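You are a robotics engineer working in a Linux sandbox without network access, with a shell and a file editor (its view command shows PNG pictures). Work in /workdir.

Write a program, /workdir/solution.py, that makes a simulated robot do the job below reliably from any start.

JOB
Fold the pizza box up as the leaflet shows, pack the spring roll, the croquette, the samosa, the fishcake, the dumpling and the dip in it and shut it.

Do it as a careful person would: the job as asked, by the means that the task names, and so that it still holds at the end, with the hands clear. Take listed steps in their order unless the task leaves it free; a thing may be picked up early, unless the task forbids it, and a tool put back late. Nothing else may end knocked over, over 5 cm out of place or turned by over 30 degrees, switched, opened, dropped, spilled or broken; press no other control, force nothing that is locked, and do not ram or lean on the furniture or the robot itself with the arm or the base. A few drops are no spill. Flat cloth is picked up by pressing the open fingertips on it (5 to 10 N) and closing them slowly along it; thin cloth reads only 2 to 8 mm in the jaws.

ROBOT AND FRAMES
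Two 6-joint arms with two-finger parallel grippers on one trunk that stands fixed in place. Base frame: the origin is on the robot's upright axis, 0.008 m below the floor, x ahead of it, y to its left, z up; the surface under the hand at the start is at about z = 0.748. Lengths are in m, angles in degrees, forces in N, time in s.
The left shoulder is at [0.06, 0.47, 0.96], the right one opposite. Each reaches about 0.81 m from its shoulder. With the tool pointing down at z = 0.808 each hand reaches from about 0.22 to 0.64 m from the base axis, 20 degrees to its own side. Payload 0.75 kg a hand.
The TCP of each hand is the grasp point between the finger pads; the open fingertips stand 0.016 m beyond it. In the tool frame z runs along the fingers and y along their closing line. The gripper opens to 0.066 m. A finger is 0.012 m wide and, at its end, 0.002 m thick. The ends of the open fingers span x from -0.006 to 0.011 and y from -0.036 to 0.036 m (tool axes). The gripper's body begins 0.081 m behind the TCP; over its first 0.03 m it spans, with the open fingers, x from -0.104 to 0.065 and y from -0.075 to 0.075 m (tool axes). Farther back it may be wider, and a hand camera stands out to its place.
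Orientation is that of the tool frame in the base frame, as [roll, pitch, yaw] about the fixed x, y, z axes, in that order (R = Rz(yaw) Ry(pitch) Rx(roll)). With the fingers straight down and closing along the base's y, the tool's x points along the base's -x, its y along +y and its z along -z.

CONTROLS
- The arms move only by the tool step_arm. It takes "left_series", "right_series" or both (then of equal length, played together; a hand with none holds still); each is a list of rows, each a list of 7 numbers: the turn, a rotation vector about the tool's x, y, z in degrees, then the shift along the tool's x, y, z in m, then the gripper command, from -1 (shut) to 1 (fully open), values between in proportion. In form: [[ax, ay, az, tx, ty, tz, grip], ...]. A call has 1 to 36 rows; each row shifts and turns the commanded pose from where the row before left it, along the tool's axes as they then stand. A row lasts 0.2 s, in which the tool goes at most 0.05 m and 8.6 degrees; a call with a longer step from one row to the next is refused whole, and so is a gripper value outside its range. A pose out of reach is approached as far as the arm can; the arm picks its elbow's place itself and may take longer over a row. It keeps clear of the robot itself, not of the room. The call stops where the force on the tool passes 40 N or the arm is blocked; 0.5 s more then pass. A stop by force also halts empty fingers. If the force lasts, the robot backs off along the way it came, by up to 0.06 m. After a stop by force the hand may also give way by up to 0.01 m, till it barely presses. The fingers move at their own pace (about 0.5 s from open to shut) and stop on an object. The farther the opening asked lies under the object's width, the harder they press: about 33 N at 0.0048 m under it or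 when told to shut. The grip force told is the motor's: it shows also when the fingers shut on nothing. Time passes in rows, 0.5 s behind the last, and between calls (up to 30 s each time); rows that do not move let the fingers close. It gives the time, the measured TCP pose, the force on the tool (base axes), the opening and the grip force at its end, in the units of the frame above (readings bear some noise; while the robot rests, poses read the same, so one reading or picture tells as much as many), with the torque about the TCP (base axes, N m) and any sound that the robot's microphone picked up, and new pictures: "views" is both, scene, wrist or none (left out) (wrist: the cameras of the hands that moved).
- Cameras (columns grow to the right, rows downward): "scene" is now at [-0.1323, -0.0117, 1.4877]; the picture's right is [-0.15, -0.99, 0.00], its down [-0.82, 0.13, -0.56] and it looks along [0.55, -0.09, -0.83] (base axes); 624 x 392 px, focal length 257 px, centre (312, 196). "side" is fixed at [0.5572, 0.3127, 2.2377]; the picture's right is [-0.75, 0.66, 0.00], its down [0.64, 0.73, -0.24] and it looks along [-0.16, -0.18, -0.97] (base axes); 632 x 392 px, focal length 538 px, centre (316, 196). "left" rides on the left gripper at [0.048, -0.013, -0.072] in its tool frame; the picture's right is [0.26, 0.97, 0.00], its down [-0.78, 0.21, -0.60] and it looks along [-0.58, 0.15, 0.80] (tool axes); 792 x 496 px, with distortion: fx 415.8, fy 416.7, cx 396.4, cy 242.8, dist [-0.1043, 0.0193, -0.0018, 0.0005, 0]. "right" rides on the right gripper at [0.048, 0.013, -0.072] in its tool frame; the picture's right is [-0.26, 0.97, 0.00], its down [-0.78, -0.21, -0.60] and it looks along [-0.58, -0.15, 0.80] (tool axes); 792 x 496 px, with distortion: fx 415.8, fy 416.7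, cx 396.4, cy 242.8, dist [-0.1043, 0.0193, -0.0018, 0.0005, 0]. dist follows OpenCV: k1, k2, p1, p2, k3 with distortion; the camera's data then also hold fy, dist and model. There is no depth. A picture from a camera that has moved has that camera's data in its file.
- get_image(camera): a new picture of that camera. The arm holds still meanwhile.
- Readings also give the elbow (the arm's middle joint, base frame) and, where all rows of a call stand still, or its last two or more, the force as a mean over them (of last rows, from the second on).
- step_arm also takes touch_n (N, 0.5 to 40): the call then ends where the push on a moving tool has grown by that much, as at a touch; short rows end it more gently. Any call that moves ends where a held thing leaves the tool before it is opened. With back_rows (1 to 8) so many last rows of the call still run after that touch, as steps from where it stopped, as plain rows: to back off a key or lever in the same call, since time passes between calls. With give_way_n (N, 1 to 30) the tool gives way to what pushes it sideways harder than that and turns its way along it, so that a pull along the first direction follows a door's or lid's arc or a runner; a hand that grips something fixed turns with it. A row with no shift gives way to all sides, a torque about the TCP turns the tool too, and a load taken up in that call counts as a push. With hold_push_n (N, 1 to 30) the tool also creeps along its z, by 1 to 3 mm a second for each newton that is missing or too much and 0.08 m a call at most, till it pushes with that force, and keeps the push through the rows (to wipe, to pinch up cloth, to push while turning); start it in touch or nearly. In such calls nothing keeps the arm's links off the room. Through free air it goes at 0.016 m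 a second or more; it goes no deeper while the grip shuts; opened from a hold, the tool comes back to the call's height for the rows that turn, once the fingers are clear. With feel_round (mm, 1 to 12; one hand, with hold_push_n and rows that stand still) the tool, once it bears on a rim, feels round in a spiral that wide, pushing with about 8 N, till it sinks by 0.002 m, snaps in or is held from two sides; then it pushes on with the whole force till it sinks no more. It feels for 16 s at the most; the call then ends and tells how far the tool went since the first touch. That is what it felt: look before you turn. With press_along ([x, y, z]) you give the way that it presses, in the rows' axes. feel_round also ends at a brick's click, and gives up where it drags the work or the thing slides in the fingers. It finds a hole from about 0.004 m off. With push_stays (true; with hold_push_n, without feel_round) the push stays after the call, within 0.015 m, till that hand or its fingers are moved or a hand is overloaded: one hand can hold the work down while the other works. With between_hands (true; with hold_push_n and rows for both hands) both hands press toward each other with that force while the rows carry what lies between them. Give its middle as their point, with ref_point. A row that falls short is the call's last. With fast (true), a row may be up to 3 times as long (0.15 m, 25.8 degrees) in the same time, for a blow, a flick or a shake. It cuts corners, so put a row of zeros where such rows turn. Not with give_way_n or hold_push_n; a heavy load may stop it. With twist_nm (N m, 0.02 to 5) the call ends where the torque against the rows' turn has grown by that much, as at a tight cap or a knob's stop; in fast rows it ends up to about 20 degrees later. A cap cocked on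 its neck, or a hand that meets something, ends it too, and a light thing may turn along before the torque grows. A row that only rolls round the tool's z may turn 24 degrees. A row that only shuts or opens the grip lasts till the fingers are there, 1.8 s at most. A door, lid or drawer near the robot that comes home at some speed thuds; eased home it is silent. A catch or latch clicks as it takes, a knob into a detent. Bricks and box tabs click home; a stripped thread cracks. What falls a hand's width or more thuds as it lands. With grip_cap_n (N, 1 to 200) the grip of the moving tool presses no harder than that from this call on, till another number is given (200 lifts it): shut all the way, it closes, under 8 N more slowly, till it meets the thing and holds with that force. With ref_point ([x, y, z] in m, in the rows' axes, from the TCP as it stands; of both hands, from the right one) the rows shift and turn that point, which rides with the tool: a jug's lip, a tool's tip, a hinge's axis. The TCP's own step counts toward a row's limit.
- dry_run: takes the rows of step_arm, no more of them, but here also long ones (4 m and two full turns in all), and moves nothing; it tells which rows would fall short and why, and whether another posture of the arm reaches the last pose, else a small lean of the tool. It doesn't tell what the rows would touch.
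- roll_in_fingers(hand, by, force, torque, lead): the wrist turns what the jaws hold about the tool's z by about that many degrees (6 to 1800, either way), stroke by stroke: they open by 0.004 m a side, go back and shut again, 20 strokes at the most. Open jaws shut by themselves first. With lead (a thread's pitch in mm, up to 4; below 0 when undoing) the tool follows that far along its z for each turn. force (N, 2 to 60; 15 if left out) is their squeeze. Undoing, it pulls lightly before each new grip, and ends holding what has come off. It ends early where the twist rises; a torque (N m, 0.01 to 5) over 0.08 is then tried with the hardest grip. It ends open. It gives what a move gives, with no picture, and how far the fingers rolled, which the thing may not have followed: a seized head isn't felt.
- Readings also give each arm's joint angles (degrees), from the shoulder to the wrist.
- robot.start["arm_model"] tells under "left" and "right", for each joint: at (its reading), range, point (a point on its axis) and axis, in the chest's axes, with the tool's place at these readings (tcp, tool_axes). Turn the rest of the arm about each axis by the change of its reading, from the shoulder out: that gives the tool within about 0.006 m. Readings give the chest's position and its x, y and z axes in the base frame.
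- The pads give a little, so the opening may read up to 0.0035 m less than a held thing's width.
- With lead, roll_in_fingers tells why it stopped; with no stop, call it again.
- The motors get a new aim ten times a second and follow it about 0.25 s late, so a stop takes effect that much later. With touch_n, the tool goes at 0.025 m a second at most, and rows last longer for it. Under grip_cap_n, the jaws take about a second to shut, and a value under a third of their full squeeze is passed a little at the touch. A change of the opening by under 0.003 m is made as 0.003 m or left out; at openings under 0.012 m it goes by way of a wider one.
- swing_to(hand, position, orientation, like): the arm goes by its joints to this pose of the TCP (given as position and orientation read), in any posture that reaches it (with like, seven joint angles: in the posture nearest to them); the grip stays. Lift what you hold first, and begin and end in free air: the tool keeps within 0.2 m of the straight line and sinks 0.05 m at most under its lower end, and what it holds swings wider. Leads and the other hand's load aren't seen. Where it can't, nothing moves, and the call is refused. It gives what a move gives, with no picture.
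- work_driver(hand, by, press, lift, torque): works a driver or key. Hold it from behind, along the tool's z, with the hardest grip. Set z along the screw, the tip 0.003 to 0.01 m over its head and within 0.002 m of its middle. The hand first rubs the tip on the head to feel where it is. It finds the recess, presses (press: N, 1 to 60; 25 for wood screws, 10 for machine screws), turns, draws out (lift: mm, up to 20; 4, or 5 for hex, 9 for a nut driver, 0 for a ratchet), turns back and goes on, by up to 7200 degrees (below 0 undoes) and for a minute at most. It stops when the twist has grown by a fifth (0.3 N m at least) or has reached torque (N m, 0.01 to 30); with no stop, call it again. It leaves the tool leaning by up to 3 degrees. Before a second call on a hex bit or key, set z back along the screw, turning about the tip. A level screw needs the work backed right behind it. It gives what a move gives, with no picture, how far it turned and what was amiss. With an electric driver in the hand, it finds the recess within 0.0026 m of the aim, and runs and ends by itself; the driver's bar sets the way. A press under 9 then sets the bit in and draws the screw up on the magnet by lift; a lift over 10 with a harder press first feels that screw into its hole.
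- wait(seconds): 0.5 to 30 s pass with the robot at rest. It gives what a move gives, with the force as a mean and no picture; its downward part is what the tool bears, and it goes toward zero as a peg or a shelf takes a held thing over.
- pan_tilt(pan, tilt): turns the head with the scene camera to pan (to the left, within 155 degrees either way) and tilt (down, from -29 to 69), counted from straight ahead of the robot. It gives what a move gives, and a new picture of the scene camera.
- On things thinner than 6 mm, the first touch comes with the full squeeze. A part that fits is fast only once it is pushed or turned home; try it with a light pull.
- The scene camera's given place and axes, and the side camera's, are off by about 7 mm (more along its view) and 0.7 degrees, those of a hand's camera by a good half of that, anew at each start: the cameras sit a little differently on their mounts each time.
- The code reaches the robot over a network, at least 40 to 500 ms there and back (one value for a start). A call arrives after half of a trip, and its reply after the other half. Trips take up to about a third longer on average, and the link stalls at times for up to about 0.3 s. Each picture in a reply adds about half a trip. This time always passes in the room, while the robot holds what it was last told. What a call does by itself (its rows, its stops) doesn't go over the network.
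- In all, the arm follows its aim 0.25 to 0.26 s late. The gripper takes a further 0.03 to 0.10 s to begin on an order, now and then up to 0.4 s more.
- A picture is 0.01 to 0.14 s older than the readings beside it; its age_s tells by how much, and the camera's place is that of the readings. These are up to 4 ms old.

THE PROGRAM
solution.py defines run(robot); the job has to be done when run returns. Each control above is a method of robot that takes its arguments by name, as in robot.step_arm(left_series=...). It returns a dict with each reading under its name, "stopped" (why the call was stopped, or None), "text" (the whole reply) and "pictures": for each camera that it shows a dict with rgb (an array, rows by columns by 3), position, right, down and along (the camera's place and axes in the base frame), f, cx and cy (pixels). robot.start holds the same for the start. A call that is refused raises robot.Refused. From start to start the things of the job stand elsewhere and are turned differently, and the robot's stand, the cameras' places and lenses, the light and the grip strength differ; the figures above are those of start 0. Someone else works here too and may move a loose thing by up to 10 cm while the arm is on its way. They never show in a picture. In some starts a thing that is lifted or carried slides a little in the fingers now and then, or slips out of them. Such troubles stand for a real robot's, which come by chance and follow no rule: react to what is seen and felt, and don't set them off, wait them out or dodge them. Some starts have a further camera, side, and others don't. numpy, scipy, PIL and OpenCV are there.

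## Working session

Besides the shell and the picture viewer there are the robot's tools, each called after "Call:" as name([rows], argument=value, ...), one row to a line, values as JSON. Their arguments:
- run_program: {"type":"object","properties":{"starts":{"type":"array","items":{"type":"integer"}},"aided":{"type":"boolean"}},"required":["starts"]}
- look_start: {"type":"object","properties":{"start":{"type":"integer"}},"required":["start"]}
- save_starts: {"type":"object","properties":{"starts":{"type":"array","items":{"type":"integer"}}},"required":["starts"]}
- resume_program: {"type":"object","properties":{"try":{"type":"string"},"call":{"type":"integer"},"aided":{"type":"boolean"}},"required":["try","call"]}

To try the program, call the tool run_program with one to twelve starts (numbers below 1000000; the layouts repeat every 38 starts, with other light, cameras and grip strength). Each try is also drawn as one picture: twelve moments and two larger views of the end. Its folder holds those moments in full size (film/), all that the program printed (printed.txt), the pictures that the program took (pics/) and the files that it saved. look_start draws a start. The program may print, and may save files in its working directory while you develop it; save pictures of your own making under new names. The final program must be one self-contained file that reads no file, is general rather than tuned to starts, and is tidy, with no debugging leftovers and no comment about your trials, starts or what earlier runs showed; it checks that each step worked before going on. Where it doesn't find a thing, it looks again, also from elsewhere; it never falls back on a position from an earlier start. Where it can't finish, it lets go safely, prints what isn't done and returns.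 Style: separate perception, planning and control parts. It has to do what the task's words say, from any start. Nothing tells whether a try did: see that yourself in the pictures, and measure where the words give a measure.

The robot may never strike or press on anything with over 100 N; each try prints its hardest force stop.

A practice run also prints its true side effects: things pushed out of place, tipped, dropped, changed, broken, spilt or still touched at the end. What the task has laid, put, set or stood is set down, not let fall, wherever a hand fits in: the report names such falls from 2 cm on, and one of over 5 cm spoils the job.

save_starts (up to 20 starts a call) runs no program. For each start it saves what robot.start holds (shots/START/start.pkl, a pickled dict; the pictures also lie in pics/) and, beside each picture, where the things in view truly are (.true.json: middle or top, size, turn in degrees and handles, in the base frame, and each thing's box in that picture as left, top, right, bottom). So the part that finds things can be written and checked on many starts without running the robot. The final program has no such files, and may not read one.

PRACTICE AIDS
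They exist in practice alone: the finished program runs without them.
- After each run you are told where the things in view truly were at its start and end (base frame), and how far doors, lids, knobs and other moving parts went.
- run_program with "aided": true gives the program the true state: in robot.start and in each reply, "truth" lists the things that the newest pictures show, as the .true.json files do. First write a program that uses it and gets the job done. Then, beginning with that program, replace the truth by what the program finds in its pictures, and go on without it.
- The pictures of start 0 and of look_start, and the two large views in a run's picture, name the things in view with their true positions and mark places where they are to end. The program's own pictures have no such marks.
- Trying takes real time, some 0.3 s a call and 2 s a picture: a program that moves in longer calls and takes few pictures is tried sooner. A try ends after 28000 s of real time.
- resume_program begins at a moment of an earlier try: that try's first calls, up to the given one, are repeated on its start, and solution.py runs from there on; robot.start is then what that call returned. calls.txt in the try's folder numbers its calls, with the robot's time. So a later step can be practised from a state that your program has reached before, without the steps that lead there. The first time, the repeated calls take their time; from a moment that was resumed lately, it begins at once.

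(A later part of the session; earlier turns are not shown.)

Call:
run_program(starts=[34,0,1,20,7,15], aided=true)

```text
start 34: the program ran to its end; ended at 2040 s after 809 calls; force stops 0; side effects: none; picture: runs/081_start34/film.png
truly, at the start (base frame, m): pizza box middle [0.336, 0.052, 0.743], turned 14.0 degrees; spring roll middle [0.534, -0.224, 0.763], turned 112.0 degrees; pizza box inside top [0.336, 0.053, 0.744], turned 14.0 degrees; croquette middle [0.457, -0.206, 0.764], turned 103.0 degrees; samosa middle [0.469, -0.292, 0.761], turned 118.0 degrees; fishcake middle [0.379, -0.226, 0.76], turned 108.0 degrees; dumpling middle [0.39, -0.311, 0.764], turned 100.0 degrees; dip middle [0.311, -0.294, 0.767], turned 123.0 degrees; chopping board middle [0.421, -0.259, 0.746], turned 108.0 degrees; pizza box left side middle [0.213, 0.021, 0.743], turned to 0.0 degrees (shut 90.0, open 0.0); pizza box inner wall middle [0.382, -0.132, 0.743], turned to 0.0 degrees (shut 90.0, open 0.0); pizza box front wall middle [0.368, -0.077, 0.743], turned to -0.0 degrees (shut 90.0, open 0.0); pizza box left front ear middle [0.245, -0.107, 0.743], turned to -0.0 degrees (shut 90.0, open 0.0); pizza box wall top middle [0.375, -0.105, 0.743], turned to -0.0 degrees (shut 90.0, open 0.0); pizza box back wall middle [0.305, 0.18, 0.743], turned to -0.0 degrees (shut 90.0, open 0.0); pizza box left back ear middle [0.181, 0.149, 0.743], turned to 0.0 degrees (shut 90.0, open 0.0)
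truly, at the end (base frame, m): pizza box middle [0.328, 0.13, 0.743], turned 72.0 degrees; spring roll middle [0.534, -0.224, 0.763], turned 112.0 degrees; pizza box inside top [0.326, 0.13, 0.744], turned 72.0 degrees; croquette middle [0.457, -0.207, 0.764], turned 103.0 degrees; samosa middle [0.469, -0.293, 0.761], turned 118.0 degrees; fishcake middle [0.379, -0.226, 0.76], turned 108.0 degrees; dumpling middle [0.39, -0.312, 0.764], turned 100.0 degrees; dip middle [0.312, -0.295, 0.767], turned 123.0 degrees; pizza box right back ear middle [0.254, 0.232, 0.771], turned to 92.9 degrees (shut 90.0, open 0.0); pizza box right side middle [0.36, 0.228, 0.769], turned to 86.2 degrees (shut 90.0, open 0.0); pizza box right lid wing middle [0.115, 0.323, 0.741], turned to 0.5 degrees (shut 90.0, open 0.0); chopping board middle [0.421, -0.26, 0.746], turned 108.0 degrees; pizza box back wall middle [0.202, 0.171, 0.743], turned to -0.3 degrees (shut 90.0, open 0.0); pizza box right front ear middle [0.45, 0.167, 0.771], turned to 86.6 degrees (shut 90.0, open 0.0); pizza box lid middle [0.081, 0.21, 0.741], turned to -0.9 degrees (shut 90.0, open 0.0); pizza box left back ear middle [0.209, 0.09, 0.77], turned to 95.0 degrees (shut 90.0, open 0.0)
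truly, parts that move: pizza box left side turns from 90 (shut) to 0 (open) degrees: 0 at the start, -0.1 to 140.4 on the way, 86.2 at the end; pizza box inner wall turns from 90 (shut) to 0 (open) degrees: 0 at the start, 0 to 122 on the way, 64 at the end; pizza box front wall turns from 90 (shut) to 0 (open) degrees: -0 at the start, -1.4 to 91.3 on the way, 53 at the end; pizza box left front ear turns from 90 (shut) to 0 (open) degrees: -0 at the start, -9.3 to 157.1 on the way, 86.7 at the end; pizza box wall top turns from 90 (shut) to 0 (open) degrees: -0 at the start, -0 to 98.2 on the way, 51.7 at the end; pizza box back wall turns from 90 (shut) to 0 (open) degrees: -0 at the start, -2.3 to 1.4 on the way, -0.3 at the end; pizza box left back ear turns from 90 (shut) to 0 (open) degrees: 0 at the start, -11.8 to 159 on the way, 95 at the end; pizza box lid turns from 90 (shut) to 0 (open) degrees: -0 at the start, -0.9 to 0.1 on the way, -0.9 at the end
Trying to roll the front wall over: the left arm was stopped in row 1 (left hand): the arm was blocked; the commanded pose is now the measured one
Trying to roll the front wall over: the box was not seen clearly
Trying to roll the front wall over: the box was not seen clearly
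Trying to roll the front wall over: the box was not seen clearly
Trying to roll the front wall over: the box was not seen clearly
Trying to roll the front wall over: the box was not seen clearly

start 0: the program ran to its end; ended at 2012 s after 1208 calls; force stops 3, the hardest at 45 N; side effects: none; picture: runs/081_start0/film.png
truly, at the start (base frame, m): pizza box middle [0.317, 0.192, 0.75], turned 21.0 degrees; spring roll middle [0.489, -0.351, 0.77], turned 4.0 degrees; pizza box inside top [0.316, 0.194, 0.751], turned 21.0 degrees; croquette middle [0.529, -0.283, 0.771], turned -5.0 degrees; samosa middle [0.444, -0.268, 0.768], turned 10.0 degrees; fishcake middle [0.535, -0.203, 0.767], turned 0.0 degrees; dumpling middle [0.45, -0.188, 0.771], turned -8.0 degrees; dip middle [0.49, -0.118, 0.774], turned 15.0 degrees; pizza box front wall middle [0.365, 0.069, 0.75], turned to -0.0 degrees (shut 90.0, open 0.0); pizza box wall top middle [0.375, 0.042, 0.75], turned to -0.0 degrees (shut 90.0, open 0.0); pizza box inner wall middle [0.386, 0.016, 0.75], turned to 0.0 degrees (shut 90.0, open 0.0); pizza box left front ear middle [0.247, 0.023, 0.75], turned to -0.0 degrees (shut 90.0, open 0.0); pizza box right front ear middle [0.483, 0.115, 0.75], turned to -0.0 degrees (shut 90.0, open 0.0); pizza box left side middle [0.198, 0.146, 0.75], turned to 0.0 degrees (shut 90.0, open 0.0); pizza box right side middle [0.435, 0.239, 0.75], turned to 0.0 degrees (shut 90.0, open 0.0); chopping board middle [0.489, -0.233, 0.753], turned 0.0 degrees
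truly, at the end (base frame, m): pizza box middle [0.379, 0.197, 0.75], turned -1.0 degrees; spring roll middle [0.489, -0.351, 0.77], turned 4.0 degrees; pizza box inside top [0.379, 0.199, 0.751], turned -1.0 degrees; croquette middle [0.529, -0.283, 0.771], turned -5.0 degrees; samosa middle [0.444, -0.268, 0.768], turned 10.0 degrees; fishcake middle [0.535, -0.203, 0.767], turned 0.0 degrees; dumpling middle [0.45, -0.188, 0.771], turned -8.0 degrees; dip middle [0.49, -0.118, 0.774], turned 15.0 degrees; pizza box left lid wing middle [0.266, 0.462, 0.75], turned to 0.6 degrees (shut 90.0, open 0.0); pizza box left back ear middle [0.306, 0.299, 0.777], turned to 95.1 degrees (shut 90.0, open 0.0); pizza box lid middle [0.383, 0.456, 0.75], turned to 0.1 degrees (shut 90.0, open 0.0); pizza box back wall middle [0.381, 0.329, 0.75], turned to -0.1 degrees (shut 90.0, open 0.0); pizza box right back ear middle [0.455, 0.297, 0.777], turned to 92.8 degrees (shut 90.0, open 0.0); pizza box lid flap middle [0.385, 0.579, 0.75], turned to 0.4 degrees (shut 90.0, open 0.0); pizza box left side middle [0.276, 0.199, 0.775], turned to 86.4 degrees (shut 90.0, open 0.0); pizza box right lid wing middle [0.5, 0.458, 0.75], turned to 0.3 degrees (shut 90.0, open 0.0)
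truly, parts that move: pizza box front wall turns from 90 (shut) to 0 (open) degrees: -0 at the start, -0.7 to 91.3 on the way, 53.1 at the end; pizza box wall top turns from 90 (shut) to 0 (open) degrees: -0 at the start, -0.1 to 98 on the way, 50.6 at the end; pizza box inner wall turns from 90 (shut) to 0 (open) degrees: 0 at the start, 0 to 119.8 on the way, 65.7 at the end; pizza box left front ear turns from 90 (shut) to 0 (open) degrees: -0 at the start, -6.8 to 159.1 on the way, 87.6 at the end; pizza box right front ear turns from 90 (shut) to 0 (open) degrees: -0 at the start, -14 to 156.7 on the way, 88.1 at the end; pizza box left side turns from 90 (shut) to 0 (open) degrees: 0 at the start, -0.1 to 139 on the way, 86.4 at the end; pizza box right side turns from 90 (shut) to 0 (open) degrees: 0 at the start, -0.1 to 142.6 on the way, 86.3 at the end; pizza box back wall turns from 90 (shut) to 0 (open) degrees: -0 at the start, -4.5 to 1.5 on the way, -0.1 at the end
Trying to roll the front wall over: the left arm was stopped in row 16 (left hand): the arm was blocked; the commanded pose is now the measured one
Trying to roll the front wall over: the left arm was stopped in row 16 (left hand): the arm was blocked; the commanded pose is now the measured one
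Trying to roll the front wall over: the left arm was stopped in row 2 (left hand): the force on the tool passed its limit at 40 N (the readings are from after the stop) (hand on the other arm); the commanded pose is now the measured one
Trying to roll the front wall over: the left arm was stopped in row 3 (left hand): the force on the tool passed its limit at 41 N (the readings are from after the stop); the commanded pose is now the measured one
Trying to roll the front wall over: the left arm was stopped in row 16 (left hand): the arm was blocked; the commanded pose is now the measured one
Trying to roll the front wall over: the left arm was stopped in row 2 (left hand): the force on the tool passed its limit at 45 N (the readings are from after the stop); the commanded pose is now the measured one

start 1: the program ran to its end; ended at 1771 s after 1161 calls; force stops 3, the hardest at 40 N; side effects: none; picture: runs/081_start1/film.png
truly, at the start (base frame, m): pizza box middle [0.328, 0.188, 0.75], turned 16.0 degrees; spring roll middle [0.446, -0.078, 0.771], turned -150.0 degrees; pizza box inside top [0.328, 0.19, 0.752], turned 16.0 degrees; croquette middle [0.44, -0.157, 0.772], turned -159.0 degrees; samosa middle [0.523, -0.132, 0.769], turned -144.0 degrees; fishcake middle [0.471, -0.231, 0.768], turned -154.0 degrees; dumpling middle [0.554, -0.207, 0.772], turned -162.0 degrees; dip middle [0.549, -0.287, 0.774], turned -139.0 degrees; chopping board middle [0.498, -0.184, 0.754], turned -154.0 degrees; pizza box left front ear middle [0.242, 0.026, 0.75], turned to -0.0 degrees (shut 90.0, open 0.0); pizza box front wall middle [0.364, 0.061, 0.75], turned to -0.0 degrees (shut 90.0, open 0.0); pizza box left side middle [0.206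, 0.154, 0.75], turned to 0.0 degrees (shut 90.0, open 0.0); pizza box wall top middle [0.372, 0.033, 0.75], turned to -0.0 degrees (shut 90.0, open 0.0); pizza box inner wall middle [0.379, 0.006, 0.75], turned to 0.0 degrees (shut 90.0, open 0.0); pizza box right front ear middle [0.486, 0.095, 0.75], turned to -0.0 degrees (shut 90.0, open 0.0); pizza box left back ear middle [0.17, 0.281, 0.75], turned to 0.0 degrees (shut 90.0, open 0.0)
truly, at the end (base frame, m): pizza box middle [0.315, 0.111, 0.75], turned 19.0 degrees; spring roll middle [0.446, -0.078, 0.771], turned -150.0 degrees; pizza box inside top [0.314, 0.113, 0.752], turned 19.0 degrees; croquette middle [0.44, -0.157, 0.772], turned -159.0 degrees; samosa middle [0.523, -0.132, 0.769], turned -144.0 degrees; fishcake middle [0.471, -0.231, 0.768], turned -154.0 degrees; dumpling middle [0.554, -0.207, 0.772], turned -162.0 degrees; dip middle [0.549, -0.287, 0.774], turned -139.0 degrees; pizza box right lid wing middle [0.341, 0.398, 0.751], turned to 0.7 degrees (shut 90.0, open 0.0); pizza box lid middle [0.231, 0.356, 0.75], turned to -0.0 degrees (shut 90.0, open 0.0); pizza box lid flap middle [0.192, 0.472, 0.75], turned to -0.1 degrees (shut 90.0, open 0.0); pizza box right back ear middle [0.353, 0.232, 0.778], turned to 92.3 degrees (shut 90.0, open 0.0); pizza box left lid wing middle [0.119, 0.322, 0.751], turned to 0.5 degrees (shut 90.0, open 0.0); pizza box back wall middle [0.272, 0.236, 0.75], turned to 0.0 degrees (shut 90.0, open 0.0); pizza box left back ear middle [0.211, 0.183, 0.778], turned to 93.6 degrees (shut 90.0, open 0.0); pizza box right side middle [0.412, 0.144, 0.776], turned to 86.4 degrees (shut 90.0, open 0.0)
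truly, parts that move: pizza box left front ear turns from 90 (shut) to 0 (open) degrees: -0 at the start, -9.4 to 158 on the way, 86.9 at the end; pizza box front wall turns from 90 (shut) to 0 (open) degrees: -0 at the start, -4.7 to 91.3 on the way, 53.2 at the end; pizza box left side turns from 90 (shut) to 0 (open) degrees: 0 at the start, 0 to 139.8 on the way, 86.5 at the end; pizza box wall top turns from 90 (shut) to 0 (open) degrees: -0 at the start, -0.1 to 98.4 on the way, 49.4 at the end; pizza box inner wall turns from 90 (shut) to 0 (open) degrees: 0 at the start, 0 to 119.7 on the way, 66.9 at the end; pizza box right front ear turns from 90 (shut) to 0 (open) degrees: -0 at the start, -12.4 to 154.2 on the way, 87.4 at the end; pizza box left back ear turns from 90 (shut) to 0 (open) degrees: 0 at the start, -8.3 to 160.1 on the way, 93.6 at the end; pizza box right side turns from 90 (shut) to 0 (open) degrees: 0 at the start, -0.1 to 141.8 on the way, 86.4 at the end
Trying to fold the sides up: the left hand missed the card
Trying to fold the sides up: the left hand missed the card
Trying to fold the sides up: the left arm was stopped in row 6 (left hand): the force on the tool passed its limit at 40 N (the readings are from after the stop); the commanded pose is now the measured one
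Trying to fold the sides up: the left arm was stopped in row 1 (left hand): the force on the tool passed its limit at 40 N (the readings are from after the stop); the commanded pose is now the measured one
Trying to roll the front wall over: the left arm was stopped in row 14 (left hand): the arm was blocked; the commanded pose is now the measured one
Trying to roll the front wall over: the left arm was stopped in row 14 (left hand): the arm was blocked; the commanded pose is now the measured one
Trying to roll the front wall over: the left arm was stopped in row 14 (left hand): the arm was blocked; the commanded pose is now the measured one
Trying to roll the front wall over: the left arm was stopped in row 14 (left hand): the arm was blocked; the commanded pose is now the measured one
Trying to roll the front wall over: the left arm was stopped in row 3 (left hand): the force on the tool passed its limit at 40 N (the readings are from after the stop); the commanded pose is now the measured one
Trying to roll the front wall over: the left arm was stopped in row 14 (left hand): the arm was blocked; the commanded pose is now the measured one

start 20: the program ran to its end; ended at 726 s after 413 calls; force stops 0; side effects: none; picture: runs/081_start20/film.png
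truly, at the start (base frame, m): pizza box middle [0.358, 0.299, 0.733], turned -13.0 degrees; spring roll middle [0.331, -0.034, 0.753], turned -137.0 degrees; pizza box inside top [0.358, 0.3, 0.734], turned -13.0 degrees; croquette middle [0.343, -0.112, 0.754], turned -146.0 degrees; samosa middle [0.419, -0.069, 0.751], turned -131.0 degrees; fishcake middle [0.39, -0.177, 0.75], turned -141.0 degrees; dumpling middle [0.465, -0.134, 0.754], turned -149.0 degrees; dip middle [0.479, -0.214, 0.757], turned -126.0 degrees; chopping board middle [0.406, -0.125, 0.736], turned -141.0 degrees; pizza box inner wall middle [0.317, 0.114, 0.733], turned to 0.0 degrees (shut 90.0, open 0.0); pizza box wall top middle [0.323, 0.141, 0.733], turned to -0.0 degrees (shut 90.0, open 0.0); pizza box front wall middle [0.329, 0.17, 0.733], turned to -0.0 degrees (shut 90.0, open 0.0); pizza box left front ear middle [0.205, 0.197, 0.733], turned to -0.0 degrees (shut 90.0, open 0.0); pizza box right front ear middle [0.453, 0.142, 0.733], turned to -0.0 degrees (shut 90.0, open 0.0); pizza box left side middle [0.234, 0.326, 0.733], turned to 0.0 degrees (shut 90.0, open 0.0); pizza box right side middle [0.482, 0.271, 0.733], turned to 0.0 degrees (shut 90.0, open 0.0)
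truly, at the end (base frame, m): pizza box middle [0.334, 0.446, 0.733], turned 37.0 degrees; spring roll middle [0.331, -0.034, 0.753], turned -137.0 degrees; pizza box inside top [0.333, 0.447, 0.734], turned 37.0 degrees; croquette middle [0.343, -0.112, 0.754], turned -146.0 degrees; samosa middle [0.419, -0.069, 0.751], turned -131.0 degrees; fishcake middle [0.39, -0.177, 0.75], turned -141.0 degrees; dumpling middle [0.465, -0.134, 0.754], turned -149.0 degrees; dip middle [0.479, -0.214, 0.757], turned -126.0 degrees; pizza box right side middle [0.418, 0.508, 0.758], turned to 84.9 degrees (shut 90.0, open 0.0); pizza box left side middle [0.232, 0.37, 0.733], turned to -0.0 degrees (shut 90.0, open 0.0); pizza box back wall middle [0.255, 0.552, 0.733], turned to -0.0 degrees (shut 90.0, open 0.0); pizza box front wall middle [0.414, 0.34, 0.733], turned to -0.0 degrees (shut 90.0, open 0.0); pizza box right back ear middle [0.339, 0.614, 0.758], turned to -1.0 degrees (shut 90.0, open 0.0); pizza box left front ear middle [0.311, 0.264, 0.739], turned to 11.5 degrees (shut 90.0, open 0.0); pizza box right front ear middle [0.498, 0.402, 0.758], turned to -2.2 degrees (shut 90.0, open 0.0); pizza box left back ear middle [0.154, 0.475, 0.733], turned to 1.0 degrees (shut 90.0, open 0.0)
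truly, parts that move: pizza box inner wall turns from 90 (shut) to 0 (open) degrees: 0 at the start, 0 to 0.7 on the way, 0.6 at the end; pizza box wall top turns from 90 (shut) to 0 (open) degrees: -0 at the start, -0 to 4.6 on the way, 0.8 at the end; pizza box front wall turns from 90 (shut) to 0 (open) degrees: -0 at the start, -6.2 to 0.5 on the way, -0 at the end; pizza box left front ear turns from 90 (shut) to 0 (open) degrees: -0 at the start, -0 to 28.8 on the way, 11.5 at the end; pizza box right front ear turns from 90 (shut) to 0 (open) degrees: -0 at the start, -15.7 to 40.4 on the way, -2.2 at the end; pizza box left side turns from 90 (shut) to 0 (open) degrees: 0 at the start, -0.1 to 0 on the way, -0 at the end; pizza box right side turns from 90 (shut) to 0 (open) degrees: 0 at the start, -0.1 to 142.5 on the way, 84.9 at the end; pizza box back wall turns from 90 (shut) to 0 (open) degrees: -0 at the start, -0.1 to 1.2 on the way, -0 at the end
Trying to fold the sides up: a pose is out of the left arm's reach
Trying to fold the sides up: a pose is out of the left arm's reach
Trying to fold the sides up: a pose is out of the left arm's reach
Trying to fold the sides up: a pose is out of the left arm's reach
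Trying to fold the sides up: a pose is out of the left arm's reach
Trying to fold the sides up: a pose is out of the left arm's reach

start 7: the program ran to its end; ended at 2197 s after 964 calls; force stops 1, the hardest at 40 N; side effects: none; picture: runs/081_start7/film.png
truly, at the start (base frame, m): pizza box middle [0.337, 0.248, 0.744], turned -3.0 degrees; spring roll middle [0.348, -0.28, 0.764], turned -5.0 degrees; pizza box inside top [0.337, 0.249, 0.745], turned -3.0 degrees; croquette middle [0.398, -0.219, 0.765], turned -14.0 degrees; samosa middle [0.315, -0.192, 0.763], turned 1.0 degrees; fishcake middle [0.415, -0.141, 0.761], turned -9.0 degrees; dumpling middle [0.333, -0.113, 0.765], turned -17.0 degrees; dip middle [0.383, -0.05, 0.768], turned 6.0 degrees; chopping board middle [0.366, -0.164, 0.747], turned -9.0 degrees; pizza box front wall middle [0.33, 0.116, 0.744], turned to -0.0 degrees (shut 90.0, open 0.0); pizza box wall top middle [0.329, 0.087, 0.744], turned to -0.0 degrees (shut 90.0, open 0.0); pizza box inner wall middle [0.327, 0.058, 0.744], turned to 0.0 degrees (shut 90.0, open 0.0); pizza box right front ear middle [0.457, 0.109, 0.744], turned to -0.0 degrees (shut 90.0, open 0.0); pizza box left front ear middle [0.203, 0.122, 0.744], turned to -0.0 degrees (shut 90.0, open 0.0); pizza box right side middle [0.464, 0.241, 0.744], turned to 0.0 degrees (shut 90.0, open 0.0); pizza box left side middle [0.21, 0.254, 0.744], turned to 0.0 degrees (shut 90.0, open 0.0)
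truly, at the end (base frame, m): pizza box middle [0.336, 0.147, 0.744], turned 76.0 degrees; spring roll middle [0.348, -0.28, 0.764], turned -5.0 degrees; pizza box inside top [0.334, 0.147, 0.746], turned 76.0 degrees; croquette middle [0.398, -0.219, 0.765], turned -14.0 degrees; samosa middle [0.315, -0.192, 0.763], turned 1.0 degrees; fishcake middle [0.415, -0.141, 0.761], turned -9.0 degrees; dumpling middle [0.333, -0.113, 0.765], turned -17.0 degrees; dip middle [0.383, -0.05, 0.768], turned 6.0 degrees; pizza box right back ear middle [0.255, 0.243, 0.771], turned to 92.5 degrees (shut 90.0, open 0.0); pizza box right side middle [0.361, 0.246, 0.77], turned to 88.4 degrees (shut 90.0, open 0.0); pizza box right lid wing middle [0.11, 0.325, 0.74], turned to 1.1 degrees (shut 90.0, open 0.0); pizza box right front ear middle [0.454, 0.192, 0.771], turned to 89.6 degrees (shut 90.0, open 0.0); pizza box back wall middle [0.207, 0.179, 0.744], turned to -0.6 degrees (shut 90.0, open 0.0); chopping board middle [0.366, -0.164, 0.747], turned -9.0 degrees; pizza box wall top middle [0.436, 0.121, 0.796], turned to 71.0 degrees (shut 90.0, open 0.0); pizza box lid middle [0.085, 0.211, 0.739], turned to -1.9 degrees (shut 90.0, open 0.0)
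truly, parts that move: pizza box front wall turns from 90 (shut) to 0 (open) degrees: -0 at the start, -1.7 to 91.2 on the way, 89.8 at the end; pizza box wall top turns from 90 (shut) to 0 (open) degrees: -0 at the start, -0.1 to 97.8 on the way, 71 at the end; pizza box inner wall turns from 90 (shut) to 0 (open) degrees: 0 at the start, 0 to 115.1 on the way, 107.7 at the end; pizza box right front ear turns from 90 (shut) to 0 (open) degrees: -0 at the start, -17.3 to 155.9 on the way, 89.6 at the end; pizza box left front ear turns from 90 (shut) to 0 (open) degrees: -0 at the start, -9.8 to 158.1 on the way, 89.6 at the end; pizza box right side turns from 90 (shut) to 0 (open) degrees: 0 at the start, 0 to 143.2 on the way, 88.4 at the end; pizza box left side turns from 90 (shut) to 0 (open) degrees: 0 at the start, -0.1 to 140.6 on the way, 88.4 at the end; pizza box back wall turns from 90 (shut) to 0 (open) degrees: -0 at the start, -2.7 to 1.4 on the way, -0.6 at the end
Trying to roll the front wall over: the tabs of the front wall do not click in
Trying to roll the front wall over: the left arm was stopped in row 1 (left hand): the force on the tool passed its limit at 40 N (the readings are from after the stop); the commanded pose is now the measured one
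Trying to roll the front wall over: the box was not seen clearly
Trying to roll the front wall over: the box was not seen clearly
Trying to roll the front wall over: the box was not seen clearly
Trying to roll the front wall over: the box was not seen clearly

start 15: the program ran to its end; ended at 2166 s after 948 calls; force stops 1, the hardest at 40 N; side effects: none; picture: runs/081_start15/film.png
truly, at the start (base frame, m): pizza box middle [0.563, 0.196, 0.733], turned -25.0 degrees; spring roll middle [0.281, -0.101, 0.753], turned -136.0 degrees; pizza box inside top [0.564, 0.197, 0.734], turned -25.0 degrees; croquette middle [0.294, -0.178, 0.754], turned -145.0 degrees; samosa middle [0.369, -0.135, 0.752], turned -130.0 degrees; fishcake middle [0.341, -0.243, 0.75], turned -140.0 degrees; dumpling middle [0.416, -0.201, 0.754], turned -148.0 degrees; dip middle [0.43, -0.28, 0.757], turned -125.0 degrees; pizza box left front ear middle [0.392, 0.129, 0.733], turned to -0.0 degrees (shut 90.0, open 0.0); chopping board middle [0.357, -0.191, 0.736], turned -140.0 degrees; pizza box wall top middle [0.495, 0.049, 0.733], turned to -0.0 degrees (shut 90.0, open 0.0); pizza box inner wall middle [0.484, 0.024, 0.733], turned to 0.0 degrees (shut 90.0, open 0.0); pizza box front wall middle [0.507, 0.076, 0.733], turned to -0.0 degrees (shut 90.0, open 0.0); pizza box left side middle [0.447, 0.249, 0.733], turned to 0.0 degrees (shut 90.0, open 0.0); pizza box right front ear middle [0.623, 0.022, 0.733], turned to -0.0 degrees (shut 90.0, open 0.0); pizza box left back ear middle [0.503, 0.369, 0.733], turned to 0.0 degrees (shut 90.0, open 0.0)
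truly, at the end (base frame, m): pizza box middle [0.295, -0.053, 0.044], turned -53.0 degrees; spring roll middle [0.281, -0.101, 0.753], turned -136.0 degrees; pizza box inside top [0.296, -0.052, 0.045], turned -53.0 degrees; croquette middle [0.294, -0.178, 0.754], turned -145.0 degrees; samosa middle [0.369, -0.135, 0.752], turned -130.0 degrees; fishcake middle [0.341, -0.243, 0.75], turned -140.0 degrees; dumpling middle [0.416, -0.201, 0.754], turned -148.0 degrees; dip middle [0.43, -0.28, 0.757], turned -125.0 degrees; chopping board middle [0.357, -0.191, 0.736], turned -140.0 degrees
truly, parts that move: pizza box left front ear turns from 90 (shut) to 0 (open) degrees: -0 at the start, -12.4 to 156.9 on the way, 89.6 at the end; pizza box wall top turns from 90 (shut) to 0 (open) degrees: -0 at the start, -1.8 to 97.6 on the way, 79.6 at the end; pizza box inner wall turns from 90 (shut) to 0 (open) degrees: 0 at the start, -1.5 to 110.1 on the way, 99.5 at the end; pizza box front wall turns from 90 (shut) to 0 (open) degrees: -0 at the start, -7.4 to 91.4 on the way, 89.5 at the end; pizza box left side turns from 90 (shut) to 0 (open) degrees: 0 at the start, -0.1 to 140.7 on the way, 91.5 at the end; pizza box right front ear turns from 90 (shut) to 0 (open) degrees: -0 at the start, -10.6 to 157.2 on the way, 89.6 at the end; pizza box left back ear turns from 90 (shut) to 0 (open) degrees: 0 at the start, -12.1 to 158.9 on the way, 93.5 at the end; pizza box back wall turns from 90 (shut) to 0 (open) degrees: -0 at the start, -9.5 to 2.1 on the way, -4.5 at the end
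Trying to fold the ears in: the left hand missed the card
Trying to fold the ears in: the left hand missed the card
Trying to fold the ears in: the left hand missed the card
Trying to fold the ears in: the left arm was stopped in row 9 (left hand): the force on the tool passed its limit at 40 N (the readings are from after the stop); the commanded pose is now the measured one
Trying to raise the back wall: the box was not seen clearly
Trying to raise the back wall: the box was not seen clearly
Trying to raise the back wall: the box was not seen clearly
Trying to raise the back wall: the box was not seen clearly
Trying to raise the back wall: the box was not seen clearly
Trying to raise the back wall: the box was not seen clearly
```

```bash
cd /workdir; cat seg.sh; for s in 34 0 1 20 7 15; do echo == $s; grep -E "EXC|STOPPED|CK|HEARD|GAVE" runs/081_start$s/out.txt | cut -c1-200 | head -14; done
```

```text
#!/bin/bash
# seg.sh 080_2 from to [grep -v]
d=/workdir/runs/${1%_*}_start${1#*_}
awk -v a=$2 -v b=$3 '{n=substr($1,2)+0} n>=a&&n<=b' $d/out.txt | grep -v "${4:-^$}" | sed 's/  */ /g; s/\[ /[/g; s/stopped in row//; s/the force on the tool passed its limit at//; s/(the readings are.*//; s/; the commanded pose.*//' | sed -E "s, (ns|fs|nfe|ffe)(88|89|90)\b,,g" | cut -c1-${W:-200}
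== 34
[61] CK 0 t=140 real=121
[83] STOPPED stopped in row 3 (left hand): the held thing left the tool; the commanded pose is now the measured one
[371] CK 1 t=733 real=692
[509] CK 2 t=1046 real=1017
[561] STOPPED stopped in row 3 (left hand): the held thing left the tool; the commanded pose is now the measured one
[682] STOPPED stopped in row 1 (left hand): the arm was blocked; the commanded pose is now the measured one
[682] EXC [('fold_front', 2161), ('press_tabs_in', 2141), ('settle', 1716), ('stay', 1702), ('follow', 1681)] Setback('the left arm was stopped in row 1 (left hand): the arm was blocked; the commanded
[708] EXC [('stand_back', 1851), ('look', 1833), ('track_box', 935)] Setback('the box was not seen clearly')
[731] EXC [('stand_back', 1851), ('look', 1833), ('track_box', 935)] Setback('the box was not seen clearly')
[756] EXC [('stand_back', 1851), ('look', 1833), ('track_box', 935)] Setback('the box was not seen clearly')
[779] EXC [('stand_back', 1851), ('look', 1833), ('track_box', 935)] Setback('the box was not seen clearly')
[804] EXC [('stand_back', 1851), ('look', 1833), ('track_box', 935)] Setback('the box was not seen clearly')
[808] GAVE UP roll the front wall over
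[809] CK end t=2039 real=2280
== 0
[62] CK 0 t=131 real=114
[369] CK 1 t=662 real=630
[507] CK 2 t=949 real=941
[577] STOPPED stopped in row 16 (left hand): the arm was blocked; the commanded pose is now the measured one
[577] EXC [('fold_front', 2161), ('press_tabs_in', 2137), ('travel', 1817), ('follow', 1681)] Setback('the left arm was stopped in row 16 (left hand): the arm was blocked; the commanded pose is now th
[773] STOPPED stopped in row 16 (left hand): the arm was blocked; the commanded pose is now the measured one
[773] EXC [('fold_front', 2161), ('press_tabs_in', 2137), ('travel', 1817), ('follow', 1681)] Setback('the left arm was stopped in row 16 (left hand): the arm was blocked; the commanded pose is now th
[856] STOPPED stopped in row 2 (left hand): the force on the tool passed its limit at 40 N (the readings are from after the 
[856] EXC [('fold_front', 2160), ('pinch_front', 2121), ('move', 1696), ('follow', 1681)] Setback('the left arm was stopped in row 2 (left hand): the force on the tool passed its limit at 40 N (the re
[922] STOPPED stopped in row 3 (left hand): the force on the tool passed its limit at 41 N (the readings are from after the 
[922] EXC [('fold_front', 2160), ('pinch_front', 2121), ('move', 1696), ('follow', 1681)] Setback('the left arm was stopped in row 3 (left hand): the force on the tool passed its limit at 41 N (the re
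[1114] STOPPED stopped in row 16 (left hand): the arm was blocked; the commanded pose is now the measured one
[1114] EXC [('fold_front', 2161), ('press_tabs_in', 2137), ('travel', 1817), ('follow', 1681)] Setback('the left arm was stopped in row 16 (left hand): the arm was blocked; the commanded pose is now t
[1200] STOPPED stopped in row 2 (left hand): the force on the tool passed its limit at 45 N (the readings are from after the 
== 1
[62] CK 0 t=125 real=115
[83] STOPPED stopped in row 3 (left hand): the held thing left the tool; the commanded pose is now the measured one
[183] EXC [('fold_sides', 2066), ('grip_side', 1939), ('grip_card', 1735)] Setback('the left hand missed the card')
[206] EXC [('fold_sides', 2066), ('grip_side', 1939), ('grip_card', 1735)] Setback('the left hand missed the card')
[307] STOPPED stopped in row 6 (left hand): the force on the tool passed its limit at 40 N (the readings are from after the 
[307] EXC [('fold_sides', 2062), ('pry_up', 2046), ('pry_once', 2027), ('lean_to', 2006), ('move', 1696), ('follow', 1681)] Setback('the left arm was stopped in row 6 (left hand): the force on the too
[336] STOPPED stopped in row 1 (left hand): the force on the tool passed its limit at 40 N (the readings are from after the 
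[336] EXC [('fold_sides', 2062), ('pry_up', 2046), ('pry_once', 2027), ('lean_to', 2006), ('move', 1696), ('follow', 1681)] Setback('the left arm was stopped in row 1 (left hand): the force on the too
[426] CK 1 t=695 real=668
[556] CK 2 t=962 real=966
[720] STOPPED stopped in row 14 (left hand): the arm was blocked; the commanded pose is now the measured one
[720] EXC [('fold_front', 2161), ('press_tabs_in', 2137), ('travel', 1817), ('follow', 1681)] Setback('the left arm was stopped in row 14 (left hand): the arm was blocked; the commanded pose is now th
[810] STOPPED stopped in row 14 (left hand): the arm was blocked; the commanded pose is now the measured one
[810] EXC [('fold_front', 2161), ('press_tabs_in', 2137), ('travel', 1817), ('follow', 1681)] Setback('the left arm was stopped in row 14 (left hand): the arm was blocked; the commanded pose is now th
== 20
[62] CK 0 t=146 real=133
[203] STOPPED stopped in row 3 (left hand): the held thing left the tool; the commanded pose is now the measured one
[224] EXC [('fold_sides', 2062), ('pry_up', 2046), ('pry_once', 2027), ('lean_to', 2006), ('move', 1695)] Setback("a pose is out of the left arm's reach")
[300] EXC [('fold_sides', 2062), ('pry_up', 2046), ('pry_once', 2027), ('lean_to', 2006), ('move', 1695)] Setback("a pose is out of the left arm's reach")
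[327] EXC [('fold_sides', 2062), ('pry_up', 2046), ('pry_once', 2027), ('lean_to', 2006), ('move', 1695)] Setback("a pose is out of the left arm's reach")
[353] EXC [('fold_sides', 2062), ('pry_up', 2046), ('pry_once', 2027), ('lean_to', 2006), ('move', 1695)] Setback("a pose is out of the left arm's reach")
[380] EXC [('fold_sides', 2062), ('pry_up', 2046), ('pry_once', 2027), ('lean_to', 2006), ('move', 1695)] Setback("a pose is out of the left arm's reach")
[407] EXC [('fold_sides', 2062), ('pry_up', 2046), ('pry_once', 2027), ('lean_to', 2006), ('move', 1695)] Setback("a pose is out of the left arm's reach")
[412] GAVE UP fold the sides up
[413] CK end t=725 real=656
== 7
[62] CK 0 t=149 real=130
[335] CK 1 t=688 real=659
[487] CK 2 t=1027 real=1007
[789] EXC [('fold_front', 2154), ('attempts', 1981)] Setback('the tabs of the front wall do not click in')
[863] STOPPED stopped in row 1 (left hand): the force on the tool passed its limit at 40 N (the readings are from after the 
[863] EXC [('fold_front', 2161), ('press_tabs_in', 2141), ('settle', 1716), ('stay', 1702), ('follow', 1681)] Setback('the left arm was stopped in row 1 (left hand): the force on the tool passed its l
[886] EXC [('stand_back', 1851), ('look', 1833), ('track_box', 935)] Setback('the box was not seen clearly')
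[911] EXC [('stand_back', 1851), ('look', 1833), ('track_box', 935)] Setback('the box was not seen clearly')
[934] EXC [('stand_back', 1851), ('look', 1833), ('track_box', 935)] Setback('the box was not seen clearly')
[959] EXC [('stand_back', 1851), ('look', 1833), ('track_box', 935)] Setback('the box was not seen clearly')
[963] GAVE UP roll the front wall over
[964] CK end t=2197 real=2467
== 15
[59] CK 0 t=128 real=120
[205] STOPPED stopped in row 3 (left hand): the held thing left the tool; the commanded pose is now the measured one
[406] CK 1 t=742 real=715
[575] EXC [('fold_ears', 2095), ('twist', 2083), ('grip_card', 1735)] Setback('the left hand missed the card')
[615] EXC [('fold_ears', 2095), ('twist', 2083), ('grip_card', 1735)] Setback('the left hand missed the card')
[652] EXC [('fold_ears', 2095), ('twist', 2083), ('grip_card', 1735)] Setback('the left hand missed the card')
[678] STOPPED stopped in row 9 (left hand): the force on the tool passed its limit at 40 N (the readings are from after the 
[678] EXC [('fold_ears', 2093), ('get_ready', 1889), ('hover', 1867), ('travel', 1817), ('follow', 1681)] Setback('the left arm was stopped in row 9 (left hand): the force on the tool passed its limit
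[727] CK 2 t=1329 real=1297
[830] HEARD click, click
[836] CK 3 t=1488 real=1482
[842] HEARD thud, thud
[855] EXC [('raise_back_wall', 2194), ('get_ready', 1881), ('move_box', 1951), ('hover', 1868), ('look', 1833), ('track_box', 935)] Setback('the box was not seen clearly')
[879] EXC [('stand_back', 1851), ('look', 1833), ('track_box', 935)] Setback('the box was not seen clearly')
```

```bash
cd /workdir && W=150 ./seg.sh 081_34 509 690; echo; W=150 ./seg.sh 081_0 507 600; cat dev/cl.py
```

```text
[509] look 33 box 383 219 y2.1 err 2 -2 0 -0.9 t0 fs=77/84 fbe=96/93
[509] CK 2 t=1046 real=1017
[518] look 34 box 380 220 y2.1 err 0 0 0 -0.9 t0 !fs=77/84
[528] look 35 box 382 219 y3.0 err 2 -2 0 -0.0 t0
[528] ready r[-0.068,0] l[ns,-0.04,0,1] l[0.068,0] l[0,90]
[535] snap 380 223 758 y3 t4 bw1 ns87 nfe93 nbe92 fbe93 F2,-3,-3 g1.9
[538] snap 380 225 757 y3 t5 bw1 ns87 nfe93 nbe92 ffe92 F0,0,2 g0.0
[542] snap 381 223 743 y3 t0 fw8 wt4 iw3 ns91 nfe93 nbe92 ffe92 F0,1,1 g0.0
[544] snap 383 227 743 y5 t0 fw39 wt27 iw8 nfe93 nbe92 ffe92 F-3,-9,1 g0.0
[547] snap 383 227 743 y5 t0 fw91 wt65 iw14 nfe113 nbe92 ffe101 F-2,-10,10 g51.8
[558] snap 382 227 743 y5 t0 fw90 wt86 iw12 nfe98 ffe101 fbe93 F0,0,8 g44.2
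[560] snap 382 228 743 y5 t0 fw91 wt97 iw28 ns91 nfe94 fs91 ffe94 fbe93 F0,0,4 g40.3
[561] STOPPED  3 (left hand): the held thing left the tool
[563] snap 382 226 743 y4 t0 fw90 wt98 iw43 ns91 nfe92 fs91 ffe92 fbe93 F1,-1,0 g34.2
[565] snap 384 225 743 y4 t0 fw90 wt98 iw52 ns91 nfe92 fs91 ffe91 fbe93 F-4,4,4 g29.8
[567] snap 385 224 743 y3 t0 fw90 wt98 iw57 ns91 nfe91 fs91 fbe93 F-5,4,4 g27.5
[569] snap 385 224 743 y3 t0 fw89 wt96 iw63 fbe93 F-7,7,4 g24.0
[572] snap 386 222 743 y3 t0 fw89 wt86 iw79 fbe93 F-4,5,4 g20.2
[574] snap 385 223 743 y3 t0 fw90 wt71 iw109 fbe93 F-5,8,4 g8.6
[578] snap 385 223 743 y3 t0 fw90 wt70 iw108 nbe92 F5,-5,-1 g0.0
[585] snap 385 223 743 y3 t0 fw90 wt70 iw108 nbe92 F2,1,27 g0.0
[597] snap 385 222 743 y3 t0 fw90 wt70 iw107 nbe92 F-2,2,30 g0.0
[607] snap 385 223 743 y3 t0 fw90 wt70 iw107 nbe92 F2,0,24 g0.0
[617] look 36 box 388 223 y2.9 err 3 0 0 -0.1 t0 fw=86 wt=97 iw=91
[623] look 37 box 388 223 y3.2 err 3 0 0 0.2 t0 !wt=97/70 !iw=91/107
[634] look 38 box 389 223 y3.6 err 3 0 0 -0.4 t0 !wt=97/70 !iw=91/106
[634] ready r[-0.068,0] l[ns,-0.04,0,1] l[0.068,0] l[0,90]
[641] snap 385 224 761 y4 t4 fw90 wt70 iw105 nbe92 fbe93 F2,-3,-2 g1.9
[644] snap 385 224 761 y4 t4 fw90 wt70 iw105 nbe92 F0,0,2 g0.0
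[648] snap 388 224 743 y5 t0 fw90 wt70 iw105 nbe92 F0,0,1 g0.0
[650] snap 388 224 743 y4 t0 fw53 wt54 iw62 nbe92 ffe87 F-3,-7,1 g0.0
[653] snap 388 224 743 y4 t0 fw83 wt51 iw60 nbe92 ffe96 F-4,-10,5 g51.5
[661] snap 380 233 743 y6 t0 fw78 wt53 iw61 ns87 fs87 fbe93 F0,0,8 g43.2
[663] snap 380 234 747 y7 t2 fw78 wt52 iw66 ns87 fs87 fbe93 F-7,4,21 g40.3
[665] snap 385 228 743 y5 t0 fw86 wt60 iw85 fbe93 F1,0,2 g35.5
[667] snap 385 229 743 y5 t0 fw88 wt70 iw85 fbe93 F-4,4,0 g30.7
[669] snap 387 228 743 y5 t0 fw88 wt71 iw87 fbe93 F-3,3,3 g27.8
[671] snap 386 227 743 y4 t0 fw89 wt77 iw90 fbe93 F-3,2,0 g20.8
[674] snap 386 229 743 y4 t0 fw90 wt70 iw110 fbe93 F-6,6,2 g8.3
[676] snap 386 229 743 y4 t0 fw90 wt70 iw110 fbe93 F-5,6,3 g8.3
[680] snap 325 184 804 y49 t17 fw90 wt55 iw121 ns92 fbe93 F25,5,5 g33.0
[682] STOPPED  1 (left hand): the arm was blocked
[682] EXC [('fold_front', 2161), ('press_tabs_in', 2141), ('settle', 1716), ('stay', 1702), ('follow', 1681)] Setback('the left arm was  1 (left hand)

[507] look 34 box 374 225 y-0.1 err 5 2 1 -0.1 t0 !ns=60/83 fs=87/85 fbe=93/93
[507] CK 2 t=949 real=941
[516] look 35 box 374 225 y-0.2 err 5 3 1 -0.2 t0 !ns=60/83
[528] look 36 box 377 224 y0.2 err 4 1 1 0.2 t0 !ns=60/89
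[528] ready r[-0.068,0] l[ns,-0.04,0,1] l[0.068,0] l[0,90]
[536] snap 370 225 766 y-1 t4 bw1 ns86 nfe92 nbe92 fbe93 F4,-3,-2 g1.8
[539] snap 370 225 766 y-1 t4 bw1 ns86 nfe92 nbe92 ffe93 F1,0,2 g0.0
[543] snap 371 224 750 y0 t0 fw6 wt3 iw2 nfe92 nbe92 ffe93 F0,0,1 g0.0
[545] snap 374 231 750 y2 t0 fw24 wt41 iw13 nfe92 nbe92 ffe93 F-3,-9,2 g0.0
[548] snap 374 231 750 y2 t0 fw91 wt70 iw11 nfe110 nbe92 ffe104 F-3,-9,8 g51.6
[559] snap 373 231 750 y1 t0 fw91 wt83 iw12 nfe98 ffe103 fbe93 F-3,2,7 g42.4
[561] snap 373 231 750 y1 t0 fw90 wt90 iw21 nfe96 fs92 ffe100 fbe93 F-3,3,17 g40.0
[563] snap 374 225 750 y1 t0 fw91 wt98 iw38 nfe93 fs91 ffe93 fbe93 F-4,5,4 g35.2
[565] snap 377 223 750 y0 t0 fw90 wt98 iw51 nfe92 fs91 ffe92 fbe93 F-7,5,2 g29.6
[567] snap 379 223 750 y-1 t0 fw90 wt98 iw54 nfe92 fs91 ffe92 fbe93 F-4,6,5 g29.2
[569] snap 379 223 750 y-1 t0 fw89 wt97 iw62 fs91 fbe93 F-6,7,7 g23.6
[572] snap 379 219 750 y-1 t0 fw89 wt88 iw75 fbe93 F-2,4,5 g20.4
[574] snap 379 219 750 y-1 t0 fw89 wt84 iw82 fbe93 F-2,4,5 g18.8
[577] STOPPED  16 (left hand): the arm was blocked
[577] EXC [('fold_front', 2161), ('press_tabs_in', 2137), ('travel', 1817), ('follow', 1681)] Setback('the left arm was  16 (left hand): the arm was b
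[588] look 37 box 333 184 y39.3 err 6 5 1 0.3 t0 fw=53 wt=76 iw=35
[588] MOVE l[ns,0.05,0,-1] to 388 275 -8
[593] look 38 box 333 181 y39.6 err 6 2 1 0.6 t0 !wt=76/52 !iw=35/62 !ns=60/85
exec(open('/workdir/dev/lib.py').read())
d=rundir(sys.argv[1]); L=pickle.load(open(d+'/log.pkl','rb')); cal,w,looks=load(d+'/looks.pkl'); n0=load(d+'/ck_end.pkl')[0]-len(L)+1; a,b=int(sys.argv[2]),int(sys.argv[3])
for i in range(a,b+1):
    n,k,r=L[i-n0]
    if n!='step_arm': continue
    F=([l['result'][0] for l in looks if l['n']<=i and l['result']] or [looks[0]['frame']])[-1]
    for h in HANDS:
        if h+'_series' in k:
            R=np.array(k[h+'_series']); q=read_joints(r,h); H=inverse(F)@forward(h,q+cal.offsets[h]); g=r[h+'_finger_gap']; T=apply(H,[(0,g/2,0),(0,-g/2,0)])*1e3
            print(i,h[0],len(R),'%.0f,%.0f,%.1f|%.0f,%.0f,%.1f'%tuple(T.ravel()),'F%d,%d,%d'%tuple(r[h+'_wrist_force']),'g%.1f/%.0f f%.0f'%(g*1e3,(R[-1,6]+1)*33,r[h+'_finger_force']),*(q.round().astype(int) if i==a or len(sys.argv)>4 else ()),(r['stopped'] or '')[:40])
```

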